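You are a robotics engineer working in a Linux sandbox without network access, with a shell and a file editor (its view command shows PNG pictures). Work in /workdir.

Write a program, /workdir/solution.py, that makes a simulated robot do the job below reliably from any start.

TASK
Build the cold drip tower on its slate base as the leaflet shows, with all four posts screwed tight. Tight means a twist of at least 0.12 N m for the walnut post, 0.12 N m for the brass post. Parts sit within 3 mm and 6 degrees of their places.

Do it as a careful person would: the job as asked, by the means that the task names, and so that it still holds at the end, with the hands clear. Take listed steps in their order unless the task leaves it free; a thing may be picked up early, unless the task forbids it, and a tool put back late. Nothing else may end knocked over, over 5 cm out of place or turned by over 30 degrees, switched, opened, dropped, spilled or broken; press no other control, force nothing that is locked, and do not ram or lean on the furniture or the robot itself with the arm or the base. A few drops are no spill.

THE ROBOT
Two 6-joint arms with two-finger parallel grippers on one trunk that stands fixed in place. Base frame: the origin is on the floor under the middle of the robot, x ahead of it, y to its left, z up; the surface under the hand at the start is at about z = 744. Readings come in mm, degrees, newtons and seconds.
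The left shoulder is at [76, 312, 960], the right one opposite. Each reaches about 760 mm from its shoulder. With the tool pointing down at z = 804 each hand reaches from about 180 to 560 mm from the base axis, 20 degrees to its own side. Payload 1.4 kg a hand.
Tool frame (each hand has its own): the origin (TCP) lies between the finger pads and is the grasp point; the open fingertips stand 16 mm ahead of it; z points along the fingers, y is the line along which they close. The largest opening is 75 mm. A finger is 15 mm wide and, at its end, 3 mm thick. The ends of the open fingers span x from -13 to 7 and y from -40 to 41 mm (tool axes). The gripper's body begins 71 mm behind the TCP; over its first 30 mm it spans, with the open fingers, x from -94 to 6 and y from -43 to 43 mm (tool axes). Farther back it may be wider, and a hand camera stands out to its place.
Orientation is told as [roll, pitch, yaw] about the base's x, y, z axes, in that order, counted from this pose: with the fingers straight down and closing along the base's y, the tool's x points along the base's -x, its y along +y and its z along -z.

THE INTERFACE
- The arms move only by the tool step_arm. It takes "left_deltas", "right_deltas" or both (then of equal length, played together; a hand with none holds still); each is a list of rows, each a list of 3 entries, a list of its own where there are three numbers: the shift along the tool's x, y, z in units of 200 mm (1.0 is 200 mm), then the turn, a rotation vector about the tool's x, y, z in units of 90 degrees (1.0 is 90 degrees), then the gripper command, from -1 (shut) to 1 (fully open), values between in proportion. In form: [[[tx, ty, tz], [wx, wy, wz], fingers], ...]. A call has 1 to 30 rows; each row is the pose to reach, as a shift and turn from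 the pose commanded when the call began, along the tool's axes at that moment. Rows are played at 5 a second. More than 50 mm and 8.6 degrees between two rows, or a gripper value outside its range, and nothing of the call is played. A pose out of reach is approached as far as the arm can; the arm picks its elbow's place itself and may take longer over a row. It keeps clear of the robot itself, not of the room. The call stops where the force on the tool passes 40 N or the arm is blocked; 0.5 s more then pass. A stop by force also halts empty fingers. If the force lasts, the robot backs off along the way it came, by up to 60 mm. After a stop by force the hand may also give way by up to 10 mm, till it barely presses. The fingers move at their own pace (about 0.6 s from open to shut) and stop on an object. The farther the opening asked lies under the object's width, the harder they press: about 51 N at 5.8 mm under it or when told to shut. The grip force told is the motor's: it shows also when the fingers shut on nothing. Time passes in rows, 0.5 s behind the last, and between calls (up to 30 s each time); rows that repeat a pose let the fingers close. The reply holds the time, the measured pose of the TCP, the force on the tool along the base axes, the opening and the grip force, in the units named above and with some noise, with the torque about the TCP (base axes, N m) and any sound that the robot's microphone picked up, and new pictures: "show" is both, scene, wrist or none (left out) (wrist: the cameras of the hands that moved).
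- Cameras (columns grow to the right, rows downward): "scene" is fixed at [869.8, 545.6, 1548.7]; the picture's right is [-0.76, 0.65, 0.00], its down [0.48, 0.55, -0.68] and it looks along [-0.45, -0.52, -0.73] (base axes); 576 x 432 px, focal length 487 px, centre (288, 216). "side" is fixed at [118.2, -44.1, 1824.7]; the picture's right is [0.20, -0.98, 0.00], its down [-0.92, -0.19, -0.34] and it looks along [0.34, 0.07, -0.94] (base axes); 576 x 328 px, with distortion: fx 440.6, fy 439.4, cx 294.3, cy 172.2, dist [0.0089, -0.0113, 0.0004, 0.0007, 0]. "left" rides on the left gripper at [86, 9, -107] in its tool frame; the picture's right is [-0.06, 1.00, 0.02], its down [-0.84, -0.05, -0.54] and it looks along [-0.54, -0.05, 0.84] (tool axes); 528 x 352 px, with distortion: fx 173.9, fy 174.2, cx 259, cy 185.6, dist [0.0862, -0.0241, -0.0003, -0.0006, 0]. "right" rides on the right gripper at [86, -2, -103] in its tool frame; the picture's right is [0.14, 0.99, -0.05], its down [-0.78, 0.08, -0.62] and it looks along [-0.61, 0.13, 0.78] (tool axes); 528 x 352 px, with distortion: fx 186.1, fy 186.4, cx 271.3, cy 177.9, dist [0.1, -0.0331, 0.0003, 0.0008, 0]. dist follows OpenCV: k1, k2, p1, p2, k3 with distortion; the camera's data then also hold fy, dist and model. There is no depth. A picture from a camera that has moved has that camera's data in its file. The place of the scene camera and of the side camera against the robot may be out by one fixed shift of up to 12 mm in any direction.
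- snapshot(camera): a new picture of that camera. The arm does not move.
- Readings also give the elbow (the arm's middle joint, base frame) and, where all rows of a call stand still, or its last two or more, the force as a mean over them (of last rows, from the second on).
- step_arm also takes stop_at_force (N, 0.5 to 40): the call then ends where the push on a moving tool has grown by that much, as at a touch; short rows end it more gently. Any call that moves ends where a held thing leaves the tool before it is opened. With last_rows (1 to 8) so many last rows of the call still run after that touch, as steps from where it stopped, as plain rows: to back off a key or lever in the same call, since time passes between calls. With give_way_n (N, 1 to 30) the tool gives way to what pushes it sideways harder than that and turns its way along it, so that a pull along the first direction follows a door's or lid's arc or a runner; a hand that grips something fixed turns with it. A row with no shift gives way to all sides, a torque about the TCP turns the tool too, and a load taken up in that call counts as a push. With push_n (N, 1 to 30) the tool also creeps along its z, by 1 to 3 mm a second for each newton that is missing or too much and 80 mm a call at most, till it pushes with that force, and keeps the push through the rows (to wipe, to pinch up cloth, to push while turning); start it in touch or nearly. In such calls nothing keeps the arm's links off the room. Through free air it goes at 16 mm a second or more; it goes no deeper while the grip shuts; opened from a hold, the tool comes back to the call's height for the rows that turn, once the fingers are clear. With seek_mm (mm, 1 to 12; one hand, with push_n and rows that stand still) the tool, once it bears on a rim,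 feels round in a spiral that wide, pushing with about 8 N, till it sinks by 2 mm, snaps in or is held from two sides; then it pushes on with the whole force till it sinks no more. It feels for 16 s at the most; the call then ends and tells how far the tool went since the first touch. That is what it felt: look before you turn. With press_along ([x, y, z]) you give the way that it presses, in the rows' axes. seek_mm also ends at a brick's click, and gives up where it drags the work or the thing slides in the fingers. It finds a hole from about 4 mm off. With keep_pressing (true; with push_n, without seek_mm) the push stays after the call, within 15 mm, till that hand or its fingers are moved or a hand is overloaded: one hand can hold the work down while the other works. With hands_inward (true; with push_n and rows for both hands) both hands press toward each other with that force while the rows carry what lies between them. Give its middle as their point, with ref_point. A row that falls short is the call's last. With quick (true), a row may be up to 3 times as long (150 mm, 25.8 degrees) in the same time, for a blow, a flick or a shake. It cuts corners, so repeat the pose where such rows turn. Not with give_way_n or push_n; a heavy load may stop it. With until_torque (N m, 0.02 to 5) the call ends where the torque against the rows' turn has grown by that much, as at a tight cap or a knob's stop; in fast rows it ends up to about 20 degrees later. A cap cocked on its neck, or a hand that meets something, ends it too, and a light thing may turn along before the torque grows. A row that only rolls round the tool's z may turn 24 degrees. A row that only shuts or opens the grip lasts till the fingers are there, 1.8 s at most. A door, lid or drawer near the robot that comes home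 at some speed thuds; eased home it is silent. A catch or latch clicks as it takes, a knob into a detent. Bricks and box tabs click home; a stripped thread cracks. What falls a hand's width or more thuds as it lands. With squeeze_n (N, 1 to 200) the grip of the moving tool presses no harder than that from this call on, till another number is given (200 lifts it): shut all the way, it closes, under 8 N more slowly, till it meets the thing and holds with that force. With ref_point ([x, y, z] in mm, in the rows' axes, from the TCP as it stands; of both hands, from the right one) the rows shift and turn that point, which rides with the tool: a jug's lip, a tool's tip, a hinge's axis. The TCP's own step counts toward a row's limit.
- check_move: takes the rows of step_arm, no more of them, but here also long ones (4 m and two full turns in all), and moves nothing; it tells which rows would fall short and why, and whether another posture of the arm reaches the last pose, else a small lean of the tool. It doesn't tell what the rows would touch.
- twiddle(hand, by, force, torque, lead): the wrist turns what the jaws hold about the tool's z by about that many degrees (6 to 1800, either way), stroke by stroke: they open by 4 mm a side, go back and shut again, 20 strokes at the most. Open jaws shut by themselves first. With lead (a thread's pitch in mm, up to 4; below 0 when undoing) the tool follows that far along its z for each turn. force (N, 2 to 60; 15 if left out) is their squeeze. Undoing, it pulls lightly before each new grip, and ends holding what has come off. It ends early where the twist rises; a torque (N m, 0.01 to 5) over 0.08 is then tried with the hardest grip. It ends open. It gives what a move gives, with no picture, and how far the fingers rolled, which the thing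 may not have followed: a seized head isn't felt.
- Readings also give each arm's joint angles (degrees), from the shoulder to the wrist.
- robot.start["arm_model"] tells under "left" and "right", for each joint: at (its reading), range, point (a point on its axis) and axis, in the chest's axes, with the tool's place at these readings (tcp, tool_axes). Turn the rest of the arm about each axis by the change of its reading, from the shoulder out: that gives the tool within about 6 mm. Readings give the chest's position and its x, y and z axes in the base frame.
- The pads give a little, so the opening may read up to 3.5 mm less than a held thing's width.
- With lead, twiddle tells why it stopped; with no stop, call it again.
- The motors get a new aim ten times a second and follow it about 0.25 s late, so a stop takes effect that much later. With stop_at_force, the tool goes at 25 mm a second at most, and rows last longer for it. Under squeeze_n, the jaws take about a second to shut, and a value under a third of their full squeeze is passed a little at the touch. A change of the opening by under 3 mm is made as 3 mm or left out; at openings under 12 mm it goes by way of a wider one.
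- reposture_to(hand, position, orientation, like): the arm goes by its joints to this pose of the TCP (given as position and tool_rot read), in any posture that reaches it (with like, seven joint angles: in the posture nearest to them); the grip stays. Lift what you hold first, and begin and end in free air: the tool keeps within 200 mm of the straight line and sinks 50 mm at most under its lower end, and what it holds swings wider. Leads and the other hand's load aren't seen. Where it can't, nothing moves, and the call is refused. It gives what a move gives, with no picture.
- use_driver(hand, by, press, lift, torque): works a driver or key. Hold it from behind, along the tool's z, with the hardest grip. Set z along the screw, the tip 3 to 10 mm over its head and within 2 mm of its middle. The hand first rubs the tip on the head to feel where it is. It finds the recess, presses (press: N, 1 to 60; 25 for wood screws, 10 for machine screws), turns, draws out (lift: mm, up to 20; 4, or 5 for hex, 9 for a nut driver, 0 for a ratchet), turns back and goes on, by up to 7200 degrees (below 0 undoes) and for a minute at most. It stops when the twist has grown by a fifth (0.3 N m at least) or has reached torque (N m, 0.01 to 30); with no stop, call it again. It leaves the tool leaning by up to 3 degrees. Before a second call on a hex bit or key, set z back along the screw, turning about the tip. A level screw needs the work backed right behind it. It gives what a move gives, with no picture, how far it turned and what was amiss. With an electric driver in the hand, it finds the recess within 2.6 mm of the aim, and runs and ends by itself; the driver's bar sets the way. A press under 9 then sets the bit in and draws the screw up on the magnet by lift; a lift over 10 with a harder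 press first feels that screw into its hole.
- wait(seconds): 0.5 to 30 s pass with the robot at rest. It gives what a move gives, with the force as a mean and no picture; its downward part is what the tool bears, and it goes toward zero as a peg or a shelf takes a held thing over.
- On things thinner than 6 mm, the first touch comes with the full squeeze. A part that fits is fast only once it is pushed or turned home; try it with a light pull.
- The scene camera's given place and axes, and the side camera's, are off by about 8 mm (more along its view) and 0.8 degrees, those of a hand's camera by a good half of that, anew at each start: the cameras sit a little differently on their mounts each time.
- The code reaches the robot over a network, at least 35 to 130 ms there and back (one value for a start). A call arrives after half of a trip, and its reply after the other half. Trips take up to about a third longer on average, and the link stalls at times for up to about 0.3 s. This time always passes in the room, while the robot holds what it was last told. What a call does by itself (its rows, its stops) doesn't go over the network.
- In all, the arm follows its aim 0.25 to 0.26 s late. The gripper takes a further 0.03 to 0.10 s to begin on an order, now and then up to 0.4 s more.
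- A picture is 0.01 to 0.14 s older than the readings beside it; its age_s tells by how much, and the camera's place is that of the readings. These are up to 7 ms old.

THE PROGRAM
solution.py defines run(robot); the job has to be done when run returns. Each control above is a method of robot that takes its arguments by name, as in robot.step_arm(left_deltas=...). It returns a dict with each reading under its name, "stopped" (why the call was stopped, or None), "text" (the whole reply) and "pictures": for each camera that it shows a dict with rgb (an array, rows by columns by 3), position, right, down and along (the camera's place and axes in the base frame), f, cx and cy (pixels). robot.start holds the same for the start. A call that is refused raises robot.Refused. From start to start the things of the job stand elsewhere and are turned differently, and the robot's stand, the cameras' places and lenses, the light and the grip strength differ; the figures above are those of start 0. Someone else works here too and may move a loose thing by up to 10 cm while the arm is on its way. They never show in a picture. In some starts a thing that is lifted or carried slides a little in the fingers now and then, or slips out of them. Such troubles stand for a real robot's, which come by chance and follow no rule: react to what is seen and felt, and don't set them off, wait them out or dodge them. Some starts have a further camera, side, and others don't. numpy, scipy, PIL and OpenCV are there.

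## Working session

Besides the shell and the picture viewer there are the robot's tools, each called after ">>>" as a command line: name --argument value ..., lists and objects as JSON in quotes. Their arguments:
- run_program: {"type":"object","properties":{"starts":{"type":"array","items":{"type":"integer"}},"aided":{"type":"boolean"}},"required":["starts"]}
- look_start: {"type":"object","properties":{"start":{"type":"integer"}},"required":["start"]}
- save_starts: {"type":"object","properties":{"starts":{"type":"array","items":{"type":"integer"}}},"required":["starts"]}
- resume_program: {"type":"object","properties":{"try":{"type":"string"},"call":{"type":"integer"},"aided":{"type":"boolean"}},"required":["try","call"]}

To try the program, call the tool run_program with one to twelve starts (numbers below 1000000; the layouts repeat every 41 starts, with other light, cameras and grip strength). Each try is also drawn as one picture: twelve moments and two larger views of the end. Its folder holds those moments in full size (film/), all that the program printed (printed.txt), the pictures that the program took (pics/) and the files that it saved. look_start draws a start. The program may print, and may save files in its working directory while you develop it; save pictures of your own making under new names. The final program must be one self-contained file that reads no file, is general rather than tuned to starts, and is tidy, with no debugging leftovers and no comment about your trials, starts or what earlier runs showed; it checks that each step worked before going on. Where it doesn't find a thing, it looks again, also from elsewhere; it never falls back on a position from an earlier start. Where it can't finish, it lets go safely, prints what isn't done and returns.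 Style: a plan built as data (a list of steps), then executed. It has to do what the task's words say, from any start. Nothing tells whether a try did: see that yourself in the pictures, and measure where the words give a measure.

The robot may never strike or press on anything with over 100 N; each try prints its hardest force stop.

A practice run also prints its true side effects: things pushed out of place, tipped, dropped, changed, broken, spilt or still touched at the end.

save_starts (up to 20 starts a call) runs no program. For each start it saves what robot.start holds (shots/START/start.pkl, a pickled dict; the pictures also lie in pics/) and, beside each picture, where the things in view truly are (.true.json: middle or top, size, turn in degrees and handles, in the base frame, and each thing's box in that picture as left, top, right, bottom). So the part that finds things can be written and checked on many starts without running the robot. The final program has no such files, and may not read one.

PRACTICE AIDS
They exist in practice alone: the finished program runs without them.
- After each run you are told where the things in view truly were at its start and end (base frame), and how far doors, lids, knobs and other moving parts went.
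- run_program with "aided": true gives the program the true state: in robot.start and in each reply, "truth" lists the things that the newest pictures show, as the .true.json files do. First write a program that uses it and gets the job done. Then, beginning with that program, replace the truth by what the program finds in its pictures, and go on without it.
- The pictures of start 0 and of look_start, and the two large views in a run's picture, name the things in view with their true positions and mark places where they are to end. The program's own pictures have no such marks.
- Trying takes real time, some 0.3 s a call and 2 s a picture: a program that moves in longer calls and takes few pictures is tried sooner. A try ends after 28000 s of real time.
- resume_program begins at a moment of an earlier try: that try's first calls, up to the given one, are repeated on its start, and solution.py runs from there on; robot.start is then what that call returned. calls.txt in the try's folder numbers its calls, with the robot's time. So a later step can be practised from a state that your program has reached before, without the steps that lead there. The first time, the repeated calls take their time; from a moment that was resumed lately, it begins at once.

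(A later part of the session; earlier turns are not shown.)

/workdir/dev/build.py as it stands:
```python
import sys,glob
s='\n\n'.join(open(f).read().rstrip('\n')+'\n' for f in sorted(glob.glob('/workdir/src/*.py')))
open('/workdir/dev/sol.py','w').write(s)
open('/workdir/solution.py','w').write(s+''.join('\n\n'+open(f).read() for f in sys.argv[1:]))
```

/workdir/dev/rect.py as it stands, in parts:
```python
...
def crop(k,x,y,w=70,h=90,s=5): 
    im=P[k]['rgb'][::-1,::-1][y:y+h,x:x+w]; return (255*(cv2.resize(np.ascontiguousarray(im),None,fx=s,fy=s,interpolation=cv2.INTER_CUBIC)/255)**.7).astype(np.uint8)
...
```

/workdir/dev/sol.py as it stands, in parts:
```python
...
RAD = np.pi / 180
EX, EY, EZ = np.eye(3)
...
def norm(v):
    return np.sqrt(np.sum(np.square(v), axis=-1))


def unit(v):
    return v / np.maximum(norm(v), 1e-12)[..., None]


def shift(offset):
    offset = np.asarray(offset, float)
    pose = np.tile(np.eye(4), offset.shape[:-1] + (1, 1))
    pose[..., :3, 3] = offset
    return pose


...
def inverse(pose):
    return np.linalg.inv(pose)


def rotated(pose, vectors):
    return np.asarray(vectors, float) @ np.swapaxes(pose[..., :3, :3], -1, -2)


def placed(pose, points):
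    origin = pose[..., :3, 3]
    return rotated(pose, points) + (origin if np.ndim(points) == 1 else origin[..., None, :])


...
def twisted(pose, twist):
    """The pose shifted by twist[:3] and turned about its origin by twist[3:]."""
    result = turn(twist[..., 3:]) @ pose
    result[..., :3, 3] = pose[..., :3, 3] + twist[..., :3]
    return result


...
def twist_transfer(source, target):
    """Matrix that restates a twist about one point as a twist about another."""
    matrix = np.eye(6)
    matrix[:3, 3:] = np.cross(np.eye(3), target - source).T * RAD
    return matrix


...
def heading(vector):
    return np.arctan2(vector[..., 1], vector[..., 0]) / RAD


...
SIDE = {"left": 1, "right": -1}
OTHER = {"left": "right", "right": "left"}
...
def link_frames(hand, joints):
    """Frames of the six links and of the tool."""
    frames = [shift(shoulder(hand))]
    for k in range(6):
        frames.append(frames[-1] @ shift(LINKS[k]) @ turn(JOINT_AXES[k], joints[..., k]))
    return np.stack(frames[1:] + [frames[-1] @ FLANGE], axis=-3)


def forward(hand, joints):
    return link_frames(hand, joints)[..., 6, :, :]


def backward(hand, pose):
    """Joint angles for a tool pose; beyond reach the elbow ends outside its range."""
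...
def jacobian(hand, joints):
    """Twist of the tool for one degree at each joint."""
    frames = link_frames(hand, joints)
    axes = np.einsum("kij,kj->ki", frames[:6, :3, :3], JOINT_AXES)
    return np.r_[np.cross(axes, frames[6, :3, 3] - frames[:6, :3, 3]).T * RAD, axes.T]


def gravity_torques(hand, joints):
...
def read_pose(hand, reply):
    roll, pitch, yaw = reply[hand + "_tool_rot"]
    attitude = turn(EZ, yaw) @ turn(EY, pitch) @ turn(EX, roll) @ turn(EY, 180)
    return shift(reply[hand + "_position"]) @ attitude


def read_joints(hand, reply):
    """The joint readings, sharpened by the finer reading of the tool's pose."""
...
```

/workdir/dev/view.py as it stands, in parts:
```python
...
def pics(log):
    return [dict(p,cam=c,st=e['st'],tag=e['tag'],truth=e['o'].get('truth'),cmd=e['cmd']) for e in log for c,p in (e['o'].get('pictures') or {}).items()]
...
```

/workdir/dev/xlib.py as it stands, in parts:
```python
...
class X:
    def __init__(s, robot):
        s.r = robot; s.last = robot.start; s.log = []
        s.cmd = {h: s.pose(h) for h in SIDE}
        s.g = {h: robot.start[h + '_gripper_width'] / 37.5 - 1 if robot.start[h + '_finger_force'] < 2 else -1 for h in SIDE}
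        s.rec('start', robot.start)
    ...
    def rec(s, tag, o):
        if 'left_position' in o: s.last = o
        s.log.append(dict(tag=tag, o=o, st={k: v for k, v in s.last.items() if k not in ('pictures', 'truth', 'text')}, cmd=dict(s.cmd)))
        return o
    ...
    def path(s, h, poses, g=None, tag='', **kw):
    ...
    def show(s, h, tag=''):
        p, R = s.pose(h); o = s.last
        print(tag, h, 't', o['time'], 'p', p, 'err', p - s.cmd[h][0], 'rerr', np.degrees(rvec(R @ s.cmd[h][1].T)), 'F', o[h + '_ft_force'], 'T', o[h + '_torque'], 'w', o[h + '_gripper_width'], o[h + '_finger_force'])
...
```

View /workdir/tmp/a.png

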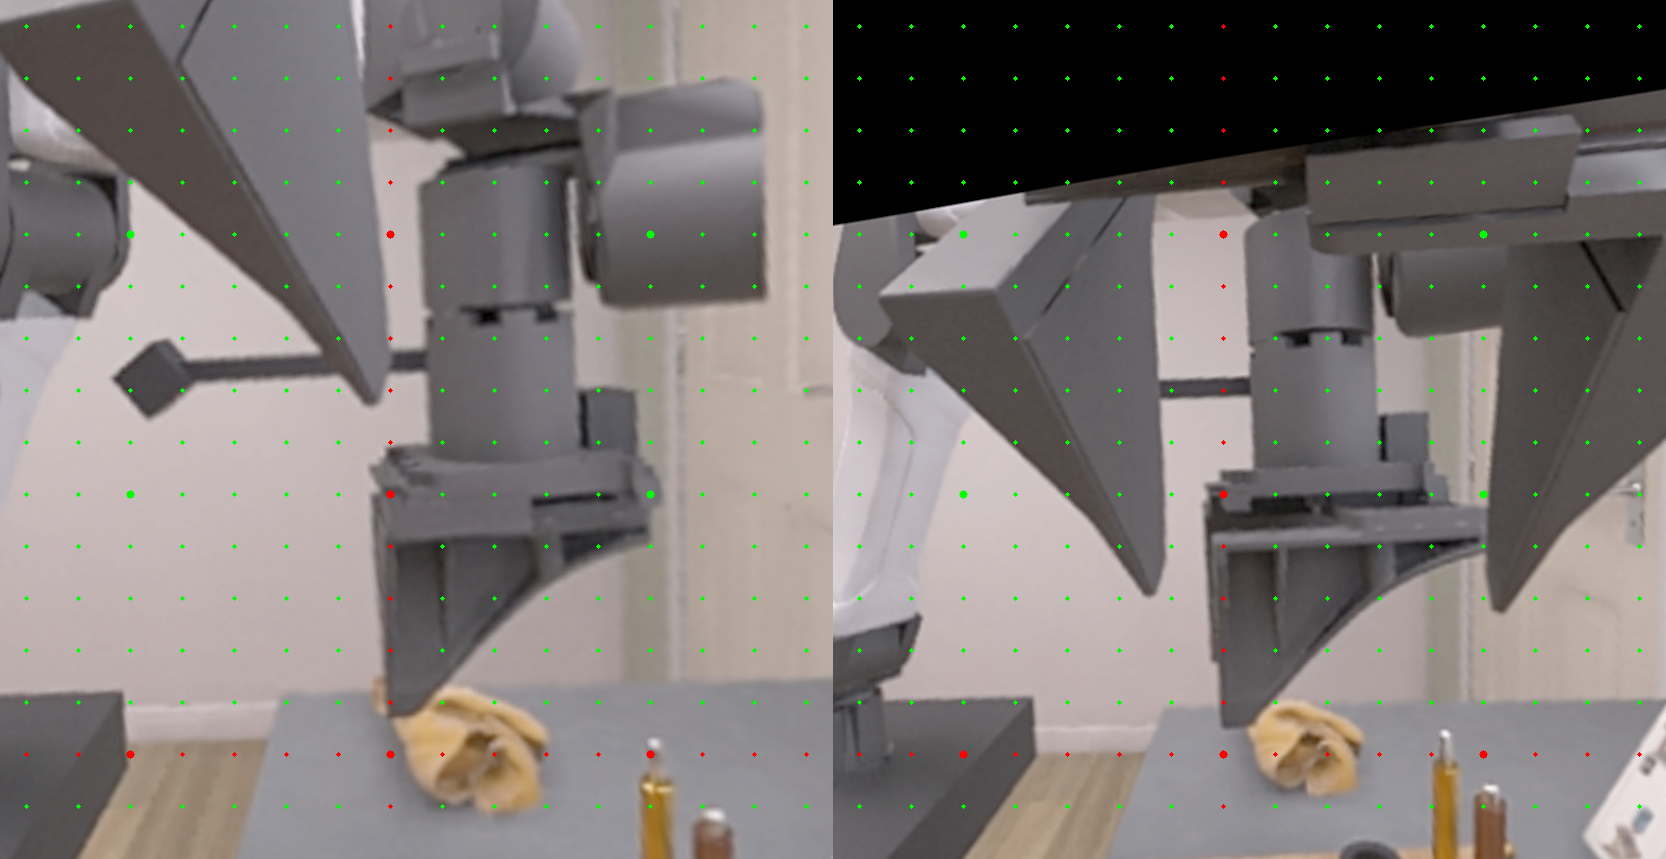

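View /workdir/tmp/b.png

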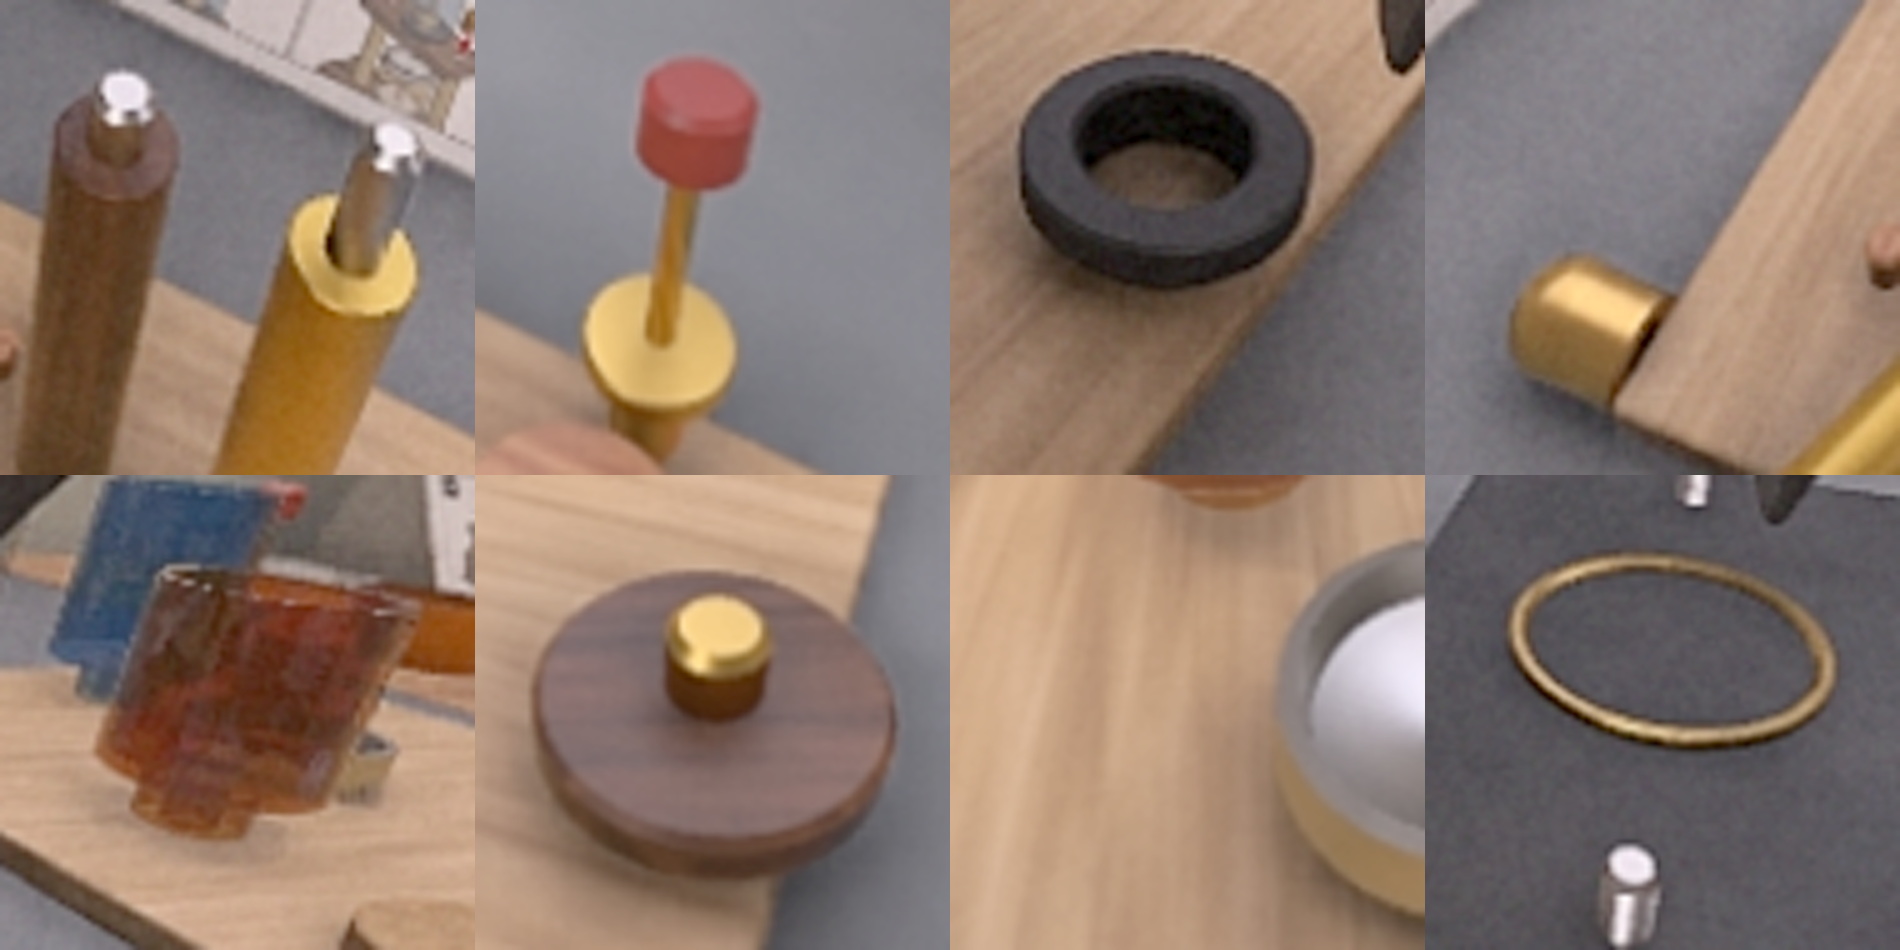

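```bash
cd /workdir && cat > src/b_shapes.py <<'E'
# ------------------------------------------------------------------ shapes

EDGE_STEP = 2.5
FACETS = 12


def prism(x, low, high):
    """Bounding planes of a cone's frustum between two (radius, height) pairs."""
    (r0, z0), (r1, z1) = low, high
    out, up = unit(np.array([z1 - z0, r0 - r1], float))
    a = np.arange(FACETS) * 2 * np.pi / FACETS
    sides = np.c_[out * np.cos(a), out * np.sin(a), np.full(FACETS, up),
                  -out * (0.966 * r0 + x * np.cos(a)) - up * z0]
    return np.r_[sides, [[0, 0, -1, z0], [0, 0, 1, -z1]]]


def block(low, high):
    """Bounding planes of a box."""
    return np.resize(np.r_[np.c_[-np.eye(3), low], np.c_[np.eye(3), np.negative(high)]], (FACETS + 2, 4))


def depth_outside(solids, points):
    """How far each point lies outside each convex solid."""
    flat = solids.reshape(-1, 4).astype(np.float32)
    heights = flat[:, :3] @ points.reshape(-1, 3).T.astype(np.float32) + flat[:, 3:]
    depth = heights.reshape(len(solids), FACETS + 2, -1).max(axis=1)
    return depth.T.reshape(points.shape[:-1] + (len(solids),))


def hidden(solids, points, eye, slack=0.25):
    """Whether a solid lies between each point and the eye."""
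    flat = solids.reshape(-1, 4).astype(np.float32)
    shape = (len(solids), FACETS + 2, points.size // 3)
    start = flat[:, :3] @ points.reshape(-1, 3).T.astype(np.float32) + flat[:, 3:] + slack
    rate = flat[:, :3] @ (eye - points).reshape(-1, 3).T.astype(np.float32)
    crossing = -start / np.where(rate == 0, 1e-9, rate)
    enter = np.where(rate < 0, crossing, 0).reshape(shape).max(axis=1, initial=0)
    leave = np.where(rate >= 0, crossing, 1).reshape(shape).min(axis=1, initial=1)
    return (enter < leave).any(axis=0).reshape(points.shape[:-1])


def straight_edge(start, end, face, other_face):
    """Edge samples: point, tangent and the spans of the two faces that meet there."""
    start, end = np.array(start, float), np.array(end, float)
    count = max(1, int(norm(end - start) / EDGE_STEP) - 1)
    points = start + np.outer(np.arange(1, count + 1) / (count + 1), end - start)
    return np.stack(np.broadcast_arrays(points, unit(end - start), face, other_face), axis=1)


def round_edge(x, corner, before, after):
    count = max(8, int(2 * np.pi * corner[0] / EDGE_STEP))
    a = np.arange(count) * 2 * np.pi / count
    out = np.c_[np.cos(a), np.sin(a), 0 * a]
    point, face, other_face = (out * r + EZ * z for r, z in (corner, before, after))
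    return np.stack([point + EX * x, np.cross(EZ, out), face - point, other_face - point], axis=1)


class Shape:
    """Edges, smooth flanks and solids of a part, with its foot at the origin."""

    def __init__(self, name, clear=False):
        self.name, self.clear = name, clear
        self.edges = np.zeros((0, 4, 3))
        self.tubes = np.zeros(0)
        self.flanks = np.zeros((0, 5))
        self.solids = np.zeros((0, FACETS + 2, 4))
        self.round = True

    def _add_edges(self, edges, tube=0.0):
        self.edges = np.r_[self.edges, edges]
        self.tubes = np.r_[self.tubes, np.full(len(edges), tube)]
        self.height = self.edges[:, 0, 2].max()
        self.radius = norm(self.edges[:, 0, :2]).max()

    def turned(self, *profile, at=(0,)):
        """Add a turned piece; its (radius, height) profile runs up the outside, then inward."""
        for x in at:
            for before, corner, after in zip(((0, profile[0][1]),) + profile, profile, profile[1:]):
                self._add_edges(round_edge(x, corner, before, after))
            for (r0, z0), (r1, z1) in zip(profile, profile[1:]):
                if z1 > z0:
                    count = max(1, int((z1 - z0) / EDGE_STEP) - 1)
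                    facing = unit(np.array([z1 - z0, r0 - r1], float))
                    self.flanks = np.r_[self.flanks, [
                        (x, r0 + t * (r1 - r0), z0 + t * (z1 - z0), *facing)
                        for t in np.arange(1, count + 1) / (count + 1)]]
                    self.solids = np.r_[self.solids, [prism(x, (r0, z0), (r1, z1))]]
        return self

    def slab(self, length, width, height, holes=()):
        self.round = False
        corners = np.array([(1, 1, 0), (-1, 1, 0), (-1, -1, 0), (1, -1, 0)]) * (length / 2, width / 2, 0)
        up = EZ * height
        for k in range(4):
            a, b, c = corners[k], corners[k - 1], corners[k - 2]
            self._add_edges(straight_edge(a, b, c - b, up))
            self._add_edges(straight_edge(a + up, b + up, c - b, -up))
            self._add_edges(straight_edge(b, b + up, a - b, c - b))
        for x, radius in holes:
            self._add_edges(round_edge(x, (radius, height), (radius + 9, height), (radius, 0)))
        self.solids = np.r_[self.solids, [block(corners[2], corners[0] + up)]]
        return self

    def hoop(self, radius, height, tube):
        for side in (-1, 1):
            self._add_edges(round_edge(0, *[(radius, height)] * 3), side * tube)
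        return self

    def outline(self, eyes, stride=1):
        """Edge samples as seen from each eye, and which of them the part does not hide."""
        eyes = eyes[:, None]
        edges = np.tile(self.edges[::stride], (len(eyes), 1, 1, 1))
        if self.tubes.any():
            bulge = unit(np.cross(edges[:, :, 1], eyes - edges[:, :, 0])) * self.tubes[::stride, None]
            edges += bulge[:, :, None] * np.array([1, 0, -2, -2])[:, None]
        x, r, z, out, up = self.flanks[::stride].T
        relative = eyes - np.outer(x, EX)
        grazing = (r + up / out * (z - relative[..., 2])) / np.maximum(norm(relative[..., :2]), 1e-6)
        samples, exists = [edges], [np.ones(edges.shape[:2], bool)]
        for side in (-1, 1):
            a = heading(relative) * RAD + side * np.arccos(np.clip(grazing, -1, 1))
            ray = np.stack([np.cos(a), np.sin(a), 0 * a], axis=-1)
            radial = ray * r[:, None]
            samples.append(np.stack([radial + np.outer(x, EX) + np.outer(z, EZ),
                                     np.outer(out, EZ) - ray * up[:, None], -2 * radial, -2 * radial], axis=2))
            exists.append(np.abs(grazing) < 0.95)
        samples = np.concatenate(samples, axis=1)
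        return samples, np.concatenate(exists, axis=1) & ~hidden(self.solids, samples[:, :, 0], eyes)


BASE_TOP, WALNUT_TOP, BRASS_TOP, DECK_TOP = 18.0, 97.0, 95.0, 12.0
WALNUT_X, BRASS_X = 70.0, 50.0

BASE = (Shape("slate base").slab(190, 120, BASE_TOP).hoop(31.5, 19, 1.5)
        .turned((4, BASE_TOP), (4, 31), (0, 31), at=(-WALNUT_X, WALNUT_X)))
LONG_DECK = (Shape("long deck").slab(170, 58, DECK_TOP, [(0, 19), (-WALNUT_X, 5.5), (WALNUT_X, 5.5)])
             .turned((4, DECK_TOP), (4, 23), (0, 23), at=(-BRASS_X, BRASS_X)))
SHORT_DECK = Shape("short deck").slab(128, 58, DECK_TOP, [(0, 19), (-BRASS_X, 5), (BRASS_X, 5)])
COASTER = Shape("cork coaster").turned((28.4, 0), (28.4, 9), (0, 9))
WALNUT_POST = Shape("walnut post").turned((10, 0), (10, WALNUT_TOP), (4.5, WALNUT_TOP), (4.5, 107.5), (0, 107.5))
BRASS_POST = Shape("brass post").turned((9, 0), (9, BRASS_TOP), (4, BRASS_TOP), (4, 117), (0, 117))
SERVER = Shape("glass server", clear=True).turned((27.6, 0), (27.6, 70), (25.5, 70))
RING = Shape("black seat ring").turned((18, 0), (18, 9), (24, 9), (24, 16), (15, 16), (15, 0))
AMBER_GLASS = Shape("amber grounds glass", clear=True).turned((14, 0), (14, 12), (27, 12), (27, 66), (24.5, 66))
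BLUE_GLASS = Shape("blue water glass", clear=True).turned((14, 0), (14, 12), (27, 12), (27, 80), (24.5, 80))
FILTER = Shape("white filter").turned((22.5, 0), (22.5, 3), (2.5, 3), (2.5, 31), (7, 31), (7, 41), (0, 41))
SPREADER = Shape("drip spreader").turned((23, 0), (23, 5), (28, 5), (28, 15), (24, 15), (24, 8))
NOZZLE = Shape("drip nozzle").turned((6, 0), (6, 22), (11.7, 22), (11.7, 25), (2.5, 25), (2.5, 67), (7, 67), (7, 78), (0, 78))
COVER = Shape("walnut cover").turned((23, 0), (23, 5), (27.4, 5), (27.4, 13), (7, 13), (7, 26), (0, 26))
FINIAL = Shape("brass finial").turned((9.4, 0), (9.4, 19), (5, 25.5), (0, 25.5))
HOLDER = Shape("nozzle holder").turned((15, 0), (15, 26), (7, 26), (7, 0))

# The camera's side of the finger on +y, from its root to its tip: inner and outer corners.
FINGER_INNER = np.array([(6.5, 0, -52), (6.5, 0, -25), (6.5, 0, 0), (6.5, 0, 16)], float)
FINGER_OUTER = np.array([(6.5, 28, -52), (6.5, 16, -25), (6.5, 7, 0), (6.5, 3, 16)], float)
FINGER_BACK = np.array([(-80, 0, -52), (-35, 0, -25), (-14, 0, 0), (-5, 0, 16)], float)


def finger_edges(opening):
    """Edge samples of both fingers in the tool's frame."""
    edges = []
    for k in range(len(FINGER_OUTER) - 1):
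        inner, outer, back = (line[k:k + 2] for line in (FINGER_INNER, FINGER_OUTER, FINGER_BACK))
        edges.append(straight_edge(*outer, inner[0] - outer[0], back[0] - outer[0]))
        edges.append(straight_edge(*back, inner[0] - back[0], outer[0] - back[0]))
    edges = np.concatenate(edges)
    edges[:, 0, 1] += opening / 2
    return np.r_[edges, edges * (1, -1, 1)]


def gripper_hulls(opening):
    """Corner points of the convex pieces of the gripper that its own camera sees."""
    hulls = [np.array(list(product((-94, 8), (-48, 48), (-92, -53)))),
             np.array(list(product((-70, -14), (-30, 30), (-135, -92))))]
    for side in (1, -1):
        root = list(product((-94, 8), (0, 31), (-70, -50)))
        for corners in (np.r_[FINGER_INNER, FINGER_OUTER, FINGER_BACK], root):
            hulls.append((corners + EY * opening / 2) * (1, side, 1))
    return hulls


def ball_row(start, end, count):
    return np.linspace(start, end, count)


FINGER_BALLS = np.concatenate([
    ball_row((4.5, 1.5, 14, 2), (-2.5, 1.5, 14, 2), 3), ball_row((4, 2.2, 9, 2.6), (-5, 2.2, 9, 2.6), 3),
    ball_row((3, 3.2, 2, 3.5), (-9, 2.5, 2, 3), 3), ball_row((2, 4.5, -6, 4.8), (-14, 3, -6, 3.5), 3),
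    ball_row((0, 6, -15, 6.5), (-20, 3.5, -15, 4.5), 3), ball_row((-2, 8, -26, 8.5), (-29, 5, -26, 6), 3),
    ball_row((-4, 11, -40, 12), (-45, 7, -40, 8), 3), ball_row((-6, 15, -58, 16), (-80, 8, -61, 13), 4)])
BODY_BALLS = np.concatenate(
    [ball_row((x, -33, -72, 17), (x, 33, -72, 17), 4) for x in (-9, -32, -56, -79)]
    + [ball_row((-44, 0, -105, 33), (-44, 0, -175, 33), 3), [(-80, 0, -100, 18)]])
ARM_BALLS = [(1, ball_row((0, 0, 90, 50), (0, 0, 264, 55), 3)),
             (2, ball_row((30, 0, 55, 48), (245, 0, 60, 42), 5)),
             (3, np.array([(35, 0, 0, 38), (74, 0, 62, 42), (35, 0, 50, 36)]))]


def hand_balls(opening, camera):
    """Spheres (x, y, z, radius) that cover the gripper and its camera, in the tool's frame."""
    finger = FINGER_BALLS + (0, opening / 2, 0, 0)
    housing = placed(camera, (0, 0, -12))
    bracket = ball_row((-10, 0, -122, 9), (*housing, 9), 7)
    return np.r_[finger, finger * (1, -1, 1, 1), BODY_BALLS, bracket, [(*housing, 21)]]


def moved_balls(pose, balls):
    centres = placed(pose, balls[:, :3])
    return np.concatenate([centres, np.broadcast_to(balls[:, 3:], centres.shape[:-1] + (1,))], axis=-1)


def arm_balls(frames, tool_balls):
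    return np.concatenate([moved_balls(frames[..., link, :, :], balls)
                           for link, balls in ARM_BALLS + [(6, tool_balls)]], axis=-2)
E
cat > src/c_vision.py <<'E'
# ---------------------------------------------------------------- pictures

ROBOT_SOLIDS = np.array([block((-120, -400, 825), (150, 400, 895)), block((-60, -60, 0), (60, 60, 1800))])


@dataclass
class Posture:
    """An arm's readings, and what turns them into true joint angles."""
    joints: np.ndarray
    opening: float
    terms: np.ndarray
    slack: np.ndarray


def posture_of(hand, reply, command):
    joints = read_joints(hand, reply)
    load = gravity_torques(hand, joints)
    terms = [np.ones(6), load, np.tanh(load / 0.05), np.tanh((command - joints) / 0.4)]
    return Posture(joints, reply[hand + "_gripper_width"], np.hstack([np.diag(t) for t in terms]), np.zeros(6))


TERM_SPREAD = np.array([[1.5, 2.0, 2.0, 2.0, 2.0, 2.5], [0.01, 0.15, 0.2, 0.7, 1.0, 0.5],
                        [0.01, 0.1, 0.1, 0.2, 0.2, 0.1], [0.2, 0.05, 0.05, 0.1, 0.15, 0.2]]).ravel()
MOUNT_SPREAD = np.array([3.0, 3.0, 3.0, 0.4, 0.4, 0.4])
SLACK_SPREAD = np.array([0.1, 0.1, 0.1, 0.15, 0.15, 0.15])


class View:
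    """A picture from a hand camera, with the postures of both arms at that time."""

    def __init__(self, hand, picture, postures):
        self.hand, self.postures, self.posture = hand, postures, postures[hand]
        self.rgb = np.asarray(picture["rgb"], np.uint8)
        self.smooth = cv2.GaussianBlur(self.rgb.astype(np.float32), (0, 0), 0.6)
        self.size = np.array(self.rgb.shape[1::-1])
        self.focus = np.array([picture["f"], picture.get("fy", picture["f"])])
        self.centre = np.array([picture["cx"], picture["cy"]]) - 0.5
        self.lens = np.array(picture.get("dist", np.zeros(5)), float)
        r2 = np.linspace(0, 3, 100) ** 2
        rising = 1 + 3 * self.lens[0] * r2 + 5 * self.lens[1] * r2 ** 2 > 0.5
        self.field = r2[np.cumprod(rising) > 0][-1]
        self.pose = np.eye(4)
        self.free = np.ones(self.rgb.shape[:2], np.uint8)

    @property
    def eye(self):
        return self.pose[:3, 3]

    def project(self, points):
        """Pixels of the points, and whether they fall inside the picture."""
        local = (points - self.eye) @ self.pose[:3, :3]
        depth = np.maximum(local[..., 2], 1e-3)
        x, y = local[..., 0] / depth, local[..., 1] / depth
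        r2 = x * x + y * y
        ahead = r2 < self.field
        r2 = np.minimum(r2, self.field)
        k1, k2, p1, p2 = self.lens[:4]
        gain = 1 + r2 * (k1 + k2 * r2) + 2 * (p1 * y + p2 * x) * ahead
        pixels = np.stack([x * gain + p2 * r2, y * gain + p1 * r2], axis=-1) * self.focus + self.centre
        return pixels, ahead & np.all((pixels > 2) & (pixels < self.size - 3), axis=-1)

    def rays(self, pixels):
        """Directions of the pixels in the camera's frame."""
        flat = ((pixels - self.centre) / self.focus).reshape(-1, 1, 2)
        flat = cv2.undistortPointsIter(flat, np.eye(3), self.lens, None, None, (3, 30, 1e-7))
        return unit(np.c_[flat[:, 0], np.ones(len(flat))])

    def lookup(self, image, pixels):
        index = np.clip(np.rint(pixels), 0, self.size - 1).astype(int)
        return image[index[..., 1], index[..., 0]]

    def sees(self, points):
        pixels, inside = self.project(points)
        return pixels, inside & (self.lookup(self.free, pixels) > 0)

    def colours(self, pixels):
        spots = pixels.reshape(len(pixels), -1, 2).astype(np.float32)
        found = cv2.remap(self.smooth, spots, None, cv2.INTER_CUBIC, borderMode=cv2.BORDER_REPLICATE)
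        return found.reshape(pixels.shape[:-1] + (3,))

    def mask_gripper(self, tool, margin):
        self.free[:] = 1
        for corners in gripper_hulls(self.posture.opening):
            pixels = np.clip(self.project(placed(tool, corners))[0], -3000, 3000)
            cv2.fillConvexPoly(self.free, cv2.convexHull(np.rint(pixels).astype(np.int32)), 0)
        self.free = cv2.erode(self.free, np.ones((2 * margin + 1,) * 2, np.uint8))

    def trace(self, samples):
        """Edge samples in the picture: pixels, outward normals, length per mm, and trust."""
        points = samples[..., 0, :]
        pixels = self.project(points)[0]
        along, first, second = ((self.project(points + 0.1 * samples[..., k, :])[0] - pixels) * 10
                                for k in (1, 2, 3))
        normals = unit(along)[..., ::-1] * (1, -1)
        first, second = np.sum(first * normals, axis=-1), np.sum(second * normals, axis=-1)
        normals *= np.where(first + second > 0, -1, 1)[..., None]
        border = first * second > 0
        narrow = np.minimum(np.abs(first), np.abs(second))
        broad = np.maximum(np.abs(first), np.abs(second))
        trust = np.where(border, np.clip(broad / 4, 0.2, 1), 0.6 * np.clip(narrow - 3, 0, 1))
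        return pixels, normals, norm(along), trust, border


class Sighting:
    """The edges that a view shows near the expected outline of one thing."""

    PEAKS = 4
    NOISE = 0.55

    def __init__(self, view, samples, spacing, origin, links, covariance, least_reach):
        pixels, normals, stretch, trust, border = view.trace(samples)
        keep = trust > 0.1
        self.pixels, self.normals, self.points = pixels[keep], normals[keep], samples[keep, 0]
        self.border = border[keep]
        self.trust = (trust * np.minimum(stretch * spacing / 2.5, 1))[keep]
        gradient = np.stack([np.sum((view.project(self.points + 0.1 * axis)[0] - self.pixels) * self.normals, axis=1)
                             for axis in np.eye(3)], axis=1) * 10
        arms = self.points - origin
        self.slopes = np.c_[gradient, np.cross(arms, gradient) * RAD, np.sum(arms * gradient, axis=1) / 100,
                            self.normals, self.border]
        self.view, self.links = view, links
        own = self.slopes[:, :7]
        doubt = np.sqrt(np.sum(own @ (links @ covariance @ links.T) * own, axis=1))
        self.doubt = max(np.percentile(doubt, 80) if keep.any() else 0, least_reach)
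        self.moved = np.zeros(len(own))
        self.looseness = 0.2 + 0.3 * min(self.doubt, 3)
        self.support = 0.0

    def search(self):
        """Find the strongest edges across the outline and slide the outline onto them."""
        reach = min(np.ceil(2.5 * self.doubt + 2), 14)
        steps = np.arange(-reach - 1, reach + 1.1, 0.5)
        sideways = self.normals[:, ::-1] * (1, -1)
        grid = (self.pixels[:, None, None] + self.normals[:, None, None] * steps[:, None, None]
                + sideways[:, None, None] * np.array([-1.2, 0, 1.2])[:, None])
        strip = self.view.colours(grid)
        line = strip.mean(axis=2)
        rise = norm(line[:, 2:] - line[:, :-2])
        slant = norm(strip[:, 1:-1, 2] - strip[:, 1:-1, 0]) / 2.4
        before, here, after = rise[:, :-2], rise[:, 1:-1], rise[:, 2:]
        strength = here ** 2 / (here ** 2 + 16) / (1 + (2.2 * slant[:, 1:-1] / (here + 1)) ** 4)
        strength *= here / (cv2.dilate(rise, np.ones((1, 13), np.uint8))[:, 1:-1] + 1e-6)
        strength *= (here > before) & (here >= after)
        place = steps[2:-2] + 0.25 * (after - before) / np.maximum(2 * here - before - after, 1e-6)
        best = np.argsort(-strength, axis=1)[:, :self.PEAKS]
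        self.strengths = np.take_along_axis(strength, best, axis=1)
        self.offsets = np.clip(np.take_along_axis(place, best, axis=1), -20, 20)
        if self.doubt > 0.7:
            span = np.arange(-reach + 2, reach - 1.9)
            slides = np.array(list(product(span, span)))
            fit = self._matches(slides @ self.normals.T, 1.0).max(axis=-1) @ self.trust / self.trust.sum()
            self.moved = self.normals @ slides[np.argmax(fit - 0.015 * norm(slides) ** 2 / self.doubt ** 2)]

    def _matches(self, moved, width):
        return self.strengths * np.exp(-0.5 * ((self.offsets - moved[..., None]) / width) ** 2)

    def equations(self, width):
        """Normal equations for the state, with this picture's own small shift and blur taken out."""
        matches = self._matches(self.moved, width)
        total = matches.sum(axis=1) + 1e-9
        aims = np.sum(matches * self.offsets, axis=1) / total
        weighted = self.slopes.T * (self.trust * total / (total + 0.15) / self.NOISE ** 2)
        matrix, vector = weighted @ self.slopes, weighted @ aims
        own = matrix[7:, 7:] + np.diag(np.array([self.looseness, self.looseness, 0.15]) ** -2)
        self.own = np.linalg.solve(own, np.c_[matrix[7:, :7], vector[7:]])
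        reduced = np.c_[matrix[:7, :7], vector[:7]] - matrix[:7, 7:] @ self.own
        return reduced[:, :7], reduced[:, 7]

    def follow(self, step):
        change = self.links @ step
        own = self.own[:, 7] - self.own[:, :7] @ change
        self.moved = self.slopes @ np.r_[change, own]
        self.looseness = np.sqrt(0.12 ** 2 + 0.35 * own[:2] @ own[:2])
        matches = self._matches(self.slopes[:, :7] @ change, 0.9).max(axis=1)
        weights = self.trust * np.where(self.border, 1, 0.3)
        self.support = np.minimum(1.5 * matches, 1) @ weights / weights.sum()


# ------------------------------------------------------------- world model

@dataclass(eq=False)
class Thing:
    """A part; while a hand holds it, its pose is in that tool's frame."""
    shape: Shape
    pose: np.ndarray
    slot: slice
    holder: str = None
    built: bool = False


class World:
    """One joint estimate of the arms' errors, the cameras' mounts, the parts' scale and poses."""

    ARM = len(TERM_SPREAD)
    SCALE = 0

    def __init__(self, start):
        self.scale = 1.0
        self.table = None
        self.things = []
        self.covariance = np.array([[5.0 ** 2]])
        self.errors, self.mounts, self.error_slots, self.mount_slots = {}, {}, {}, {}
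        for hand in SIDE:
            picture = start["pictures"][hand]
            camera = shift(picture["position"])
            axes = np.transpose([picture["right"], picture["down"], picture["along"]])
            camera[:3, :3] = Rotation.from_matrix(axes).as_matrix()
            self.mounts[hand] = inverse(read_pose(hand, start)) @ camera
            self.errors[hand] = np.zeros(self.ARM)
            self.error_slots[hand] = self._new_slot(TERM_SPREAD)
            self.mount_slots[hand] = self._new_slot(MOUNT_SPREAD)

    def _new_slot(self, spread):
        slot = slice(len(self.covariance), len(self.covariance) + len(spread))
        self.covariance = np.pad(self.covariance, (0, len(spread)))
        self.loosen(slot, spread)
        return slot

    def loosen(self, slot, spread, axes=np.eye(4)):
        """Add doubt to a slot; for a pose, along the axes of the given frame."""
        turning = np.kron(np.eye(2), axes[:3, :3]) if len(spread) == 6 else np.eye(len(spread))
        self.covariance[slot, slot] += turning @ np.diag(np.square(spread)) @ turning.T

    def add(self, shape, pose, spread):
        self.things.append(Thing(shape, pose, self._new_slot(spread)))
        return self.things[-1]

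    def reset(self, thing, pose, spread, holder=None):
        thing.pose, thing.holder = pose, holder
        self.covariance[thing.slot] = 0
        self.covariance[:, thing.slot] = 0
        self.loosen(thing.slot, spread)

    def true_joints(self, hand, posture):
        return posture.joints + posture.terms @ self.errors[hand] + posture.slack

    def tool(self, hand, posture):
        return forward(hand, self.true_joints(hand, posture))

    def pose_of(self, thing, postures):
        return self.tool(thing.holder, postures[thing.holder]) @ thing.pose if thing.holder else thing.pose

    def solids(self, shape, pose):
        return shape.solids * (1, 1, 1, self.scale) @ inverse(pose)

    def aim(self, view, margin=2):
        """Set the view's camera pose and gripper mask from the present estimate."""
        tool = self.tool(view.hand, view.posture)
        view.pose = tool @ self.mounts[view.hand]
        view.mask_gripper(tool, margin)

    def outline(self, shape, poses, eye, stride):
        """Edge samples of a shape at each pose, in the base frame."""
        eyes = np.einsum("nij,ni->nj", poses[:, :3, :3], eye - poses[:, :3, 3]) / self.scale
        samples, seen = shape.outline(eyes, stride)
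        samples = rotated(poses[:, None], samples) * self.scale
        samples[:, :, 0] += poses[:, None, :3, 3]
        return samples, seen

    def behind_other_arm(self, view, points):
        hand = OTHER[view.hand]
        posture = view.postures[hand]
        balls = arm_balls(link_frames(hand, self.true_joints(hand, posture)),
                          hand_balls(posture.opening, self.mounts[hand]))
        centres, spots = balls[:, :3] - view.eye, points - view.eye
        along = unit(spots) @ centres.T
        crossed = norm(centres) ** 2 - along ** 2 < (balls[:, 3] + 3) ** 2
        return np.any(crossed & (along > 0) & (along < norm(spots)[..., None] + 3), axis=-1)


class Adjustment:
    """Least-squares update of the world model from a set of views."""

    def __init__(self, world, views):
        self.world, self.views = world, views
        self.postures = list({id(p): p for view in views for hand, p in view.postures.items()
                              if hand == view.hand or any(t.holder == hand for t in world.things)}.values())
        self.known = len(world.covariance)
        self.covariance = np.pad(world.covariance, (0, 6 * len(self.postures)))
        self.covariance[self.known:, self.known:] = np.diag(np.tile(SLACK_SPREAD ** 2, len(self.postures)))
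        self.prior = np.linalg.inv(self.covariance)
        self.gone = np.concatenate([np.zeros(self.known)] + [p.slack for p in self.postures])

    def _slack_slot(self, posture):
        first = self.known + 6 * [id(p) for p in self.postures].index(id(posture))
        return slice(first, first + 6)

    def tool_links(self, hand, posture):
        """How the tool twists about the base's origin as the state changes."""
        joints = self.world.true_joints(hand, posture)
        slope = twist_transfer(forward(hand, joints)[:3, 3], np.zeros(3)) @ jacobian(hand, joints)
        links = np.zeros((6, len(self.gone)))
        links[:, self.world.error_slots[hand]] = slope @ posture.terms
        links[:, self._slack_slot(posture)] = slope
        return links

    def rider_links(self, tool, pose, slot):
        """The same for something whose pose is kept in the tool's frame."""
        links = np.zeros((6, len(self.gone)))
        links[:, slot] = twist_transfer((tool @ pose)[:3, 3], np.zeros(3)) @ np.kron(np.eye(2), tool[:3, :3])
        return links

    def mount_links(self, view):
        world = self.world
        return self.rider_links(world.tool(view.hand, view.posture), world.mounts[view.hand],
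                                world.mount_slots[view.hand])

    def solve(self, terms):
        """The step of the state that best meets the (links, matrix, vector) terms."""
        matrix, vector = self.prior.copy(), -self.prior @ self.gone
        for links, own_matrix, own_vector in terms:
            used = np.flatnonzero(links.any(axis=0))
            links = links[:, used]
            matrix[np.ix_(used, used)] += links.T @ own_matrix @ links
            vector[used] += links.T @ own_vector
        self.information = matrix
        return np.linalg.solve(matrix, vector)

    def apply(self, step):
        world = self.world
        self.gone += step
        world.scale *= 1 + step[world.SCALE] / 100
        for hand in SIDE:
            world.errors[hand] = world.errors[hand] + step[world.error_slots[hand]]
            world.mounts[hand] = twisted(world.mounts[hand], step[world.mount_slots[hand]])
        for thing in world.things:
            thing.pose = twisted(thing.pose, step[thing.slot])
        for posture in self.postures:
            posture.slack = posture.slack + step[self._slack_slot(posture)]
        self.covariance = np.linalg.inv(self.information)
        known = self.covariance[:self.known, :self.known]
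        world.covariance = (known + known.T) / 2
        for view in self.views:
            world.aim(view)

    def _sighting(self, view, samples, spacing, origin, links, scaled, least_reach):
        links = np.r_[twist_transfer(np.zeros(3), origin) @ links, np.zeros((1, len(self.gone)))]
        links[6, self.world.SCALE] = scaled
        sighting = Sighting(view, samples, spacing, origin, links, self.covariance, least_reach)
        if sighting.trust.sum() < 3:
            return None
        sighting.search()
        return sighting

    def _finger_sightings(self, view, least_reach):
        tool = self.world.tool(view.hand, view.posture)
        samples = rotated(tool, finger_edges(view.posture.opening))
        samples[:, 0] += tool[:3, 3]
        samples = samples[view.project(samples[:, 0])[1]]
        yield None, self._sighting(view, samples, EDGE_STEP, tool[:3, 3], -self.mount_links(view), 0, least_reach)

    def _thing_sightings(self, view, things, least_reach):
        world = self.world
        camera_links = self.tool_links(view.hand, view.posture) + self.mount_links(view)
        poses = {thing: world.pose_of(thing, view.postures) for thing in world.things}
        middles = {t: placed(poses[t], EZ * t.shape.height / 2) - view.eye for t in world.things}
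        sizes = {t: np.arcsin(min(1, 1.1 * np.hypot(t.shape.radius, t.shape.height / 2) / norm(middles[t])))
                 for t in world.things}
        for thing in things:
            pose, distance = poses[thing], norm(middles[thing])
            if distance > 3.4 * view.focus[0] + 100 or middles[thing] @ view.pose[:3, 2] < 0:
                continue
            stride = max(1, int(2.0 * distance / view.focus[0] / EDGE_STEP))
            samples, seen = world.outline(thing.shape, pose[None], view.eye, stride)
            samples = samples[seen & view.sees(samples[:, :, 0])[1]]
            if len(samples) < 4:
                continue
            blockers = [world.solids(t.shape, poses[t]) for t in world.things
                        if t is not thing and not t.shape.clear
                        and unit(middles[t]) @ unit(middles[thing]) > np.cos(sizes[t] + sizes[thing])]
            samples = samples[~hidden(np.concatenate(blockers + [ROBOT_SOLIDS]), samples[:, 0], view.eye, 0.8)
                              & ~world.behind_other_arm(view, samples[:, 0])]
            if thing.holder:
                posture = view.postures[thing.holder]
                links = (self.tool_links(thing.holder, posture)
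                         + self.rider_links(world.tool(thing.holder, posture), thing.pose, thing.slot))
            else:
                links = self.rider_links(np.eye(4), pose, thing.slot)
            yield thing, self._sighting(view, samples, EDGE_STEP * stride, pose[:3, 3], links - camera_links, 1,
                                        least_reach)

    def fit_edges(self, things, fingers=False, rounds=2):
        """Fit the outlines of the things; returns the sightings of each."""
        found = []
        for view in self.views:
            self.world.aim(view)
        for count in range(rounds):
            least_reach = 0.3 if count else 0.6
            found = [pair for view in self.views for pair in self._thing_sightings(view, things, least_reach)]
            if fingers:
                found += [pair for view in self.views for pair in self._finger_sightings(view, least_reach)]
            found = [(thing, sighting) for thing, sighting in found if sighting]
            for width in (1.0, 0.7, 0.6) if count else (1.8, 1.4, 1.1, 0.9, 0.7):
                step = self.solve((s.links, *s.equations(width)) for _, s in found)
                for _, sighting in found:
                    sighting.follow(step)
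            self.apply(step)
        return {thing: [s for t, s in found if t is thing] for thing in things + [None]}

    def fit_features(self, matches):
        """Make matched picture features agree with the cameras' poses."""
        for width in (0.08, 0.05, 0.03, 0.015, 0.008, 0.005, 0.003, 0.003):
            links = {view: twist_transfer(np.zeros(3), view.eye)
                     @ (self.tool_links(view.hand, view.posture) + self.mount_links(view)) for view in self.views}
            terms = []
            for first, second, a, b in matches:
                a, b, line = rotated(first.pose, a), rotated(second.pose, b), first.eye - second.eye
                normal = np.cross(a, b)
                turn_a, turn_b = np.cross(a, np.cross(b, line)), np.cross(b, np.cross(line, a))
                size = np.hypot(norm(turn_a), norm(turn_b))
                miss = normal @ line / size
                normal -= np.outer(normal @ unit(line), unit(line))
                slopes = np.c_[normal, turn_a * RAD, -normal, turn_b * RAD] / size[:, None]
                weighted = slopes.T / (1 + (miss / width) ** 2) ** 2 / max(width, 0.012) ** 2
                terms.append((np.r_[links[first], links[second]], weighted @ slopes, -weighted @ miss))
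            self.apply(self.solve(terms))


def match_features(world, views):
    """Pairs of views with the rays of the features that both show."""
    detector = cv2.SIFT_create(900, contrastThreshold=0.012, enable_precise_upscale=True)
    features = {}
    for view in views:
        world.aim(view, margin=8)
        keys, codes = detector.detectAndCompute(cv2.cvtColor(view.rgb, cv2.COLOR_RGB2GRAY), view.free)
        if len(keys) > 10:
            rays = view.rays(np.array([key.pt for key in keys]))
            spots = placed(view.pose, rays * 2000)
            keep = view.project(spots)[1] & ~world.behind_other_arm(view, spots)
            if keep.sum() > 10:
                features[view] = rays[keep], np.sqrt(codes / codes.sum(axis=1, keepdims=True))[keep]
    matches = []
    for first, second in combinations(features, 2):
        likeness = features[first][1] @ features[second][1].T
        partner = likeness.argmax(axis=1)
        gaps = 1 + np.partition(-likeness, 1, axis=1)[:, :2]
        good = (gaps[:, 0] < 0.6 * gaps[:, 1]) & (likeness.argmax(axis=0)[partner] == np.arange(len(partner)))
        if good.sum() >= 10 and norm(first.eye - second.eye) > 30:
            matches.append((first, second, features[first][0][good], features[second][0][partner[good]]))
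    return matches
E
cat > dev/off.py <<'E'
import sys,time; sys.path.insert(0,'/workdir/dev')
import sol
from sol import *; from view import *; from plot import plot
np.set_printoptions(precision=2, suppress=True, linewidth=200)
def xviews(L,tags):
    V=[]
    for p in pics(L):
        if p['tag'] in tags and p['cam'] in SIDE:
            po={}
            for h in SIDE:
                T=np.eye(4);T[:3,3],T[:3,:3]=p['cmd'][h]; po[h]=posture_of(h,p['st'],backward(h,T))
            V.append(View(p['cam'],p,po))
    return V
SH={s.name:s for s in vars(sol).values() if isinstance(s,Shape)}; SH['slate tower base']=BASE
def draw(view,S,sc=3,crop=None):
    im=cv2.resize(view.rgb,None,fx=sc,fy=sc,interpolation=cv2.INTER_CUBIC)
    for t,l in S.items():
        for s in l:
            if s.view is view:
                m=s._matches(s.moved,.8).max(1)
                for p,n,d,q in zip(s.pixels,s.normals,s.moved,m):
                    cv2.circle(im,tuple(np.rint(((p+n*d+.5)*sc-.5)).astype(int)),1,(0,255,0) if q>.3 else (255,0,255),-1)
    im=im[::-1,::-1]
    if crop: im=im[int(crop[1]*sc):int(crop[3]*sc),int(crop[0]*sc):int(crop[2]*sc)]
    return np.ascontiguousarray(im)
def tri(obs):
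    A=np.zeros((3,3));b=np.zeros(3)
    for v,(x,y) in obs:
        d=rotated(v.pose,v.rays(np.array([[527.-x,351.-y]])))[0]; M=np.eye(3)-np.outer(d,d); A+=M;b+=M@v.eye
    return np.linalg.solve(A,b)
E
cat > dev/t1.py <<'E'
from off import *
L=load('009'); V=xviews(L,['scan','near']); w=World(L[0]['o'])
t=time.time(); M=match_features(w,V); print(len(V),len(M),time.time()-t)
Adjustment(w,V).fit_features(M); print(time.time()-t)
for h in SIDE: print(w.errors[h].reshape(-1,6), w.mounts[h][:3,3])
pickle.dump((w,V),open('tmp/w009.pkl','wb'))
S=Adjustment(w,[V[0],V[13]]).fit_edges([],True,1)
grid([draw(V[0],S,2.5,(50,0,420,200)),draw(V[13],S,2.5,(100,0,470,200)),draw(V[32],S,1.75),draw(V[30],S,1.75)],2,'tmp/a.png')
E
python3 dev/build.py && python3 dev/t1.py
```

```text
56 965 4.069377899169922
5.721259355545044
[[-1.17 -0.27 -0.12  0.41  0.26 -5.45]
 [ 0.    0.06  0.05  0.36 -0.16  0.  ]
 [ 0.   -0.   -0.    0.04  0.01  0.  ]
 [-0.13 -0.03 -0.   -0.02 -0.03 -0.02]] [  90.01    6.12 -109.59]
[[-0.5   1.02 -0.8   3.57 -1.5  -0.63]
 [ 0.    0.02  0.06  0.22 -0.05  0.  ]
 [ 0.    0.   -0.    0.1   0.02  0.  ]
 [-0.26 -0.04 -0.01 -0.01 -0.09 -0.03]] [  80.21   -9.04 -100.5 ]
```

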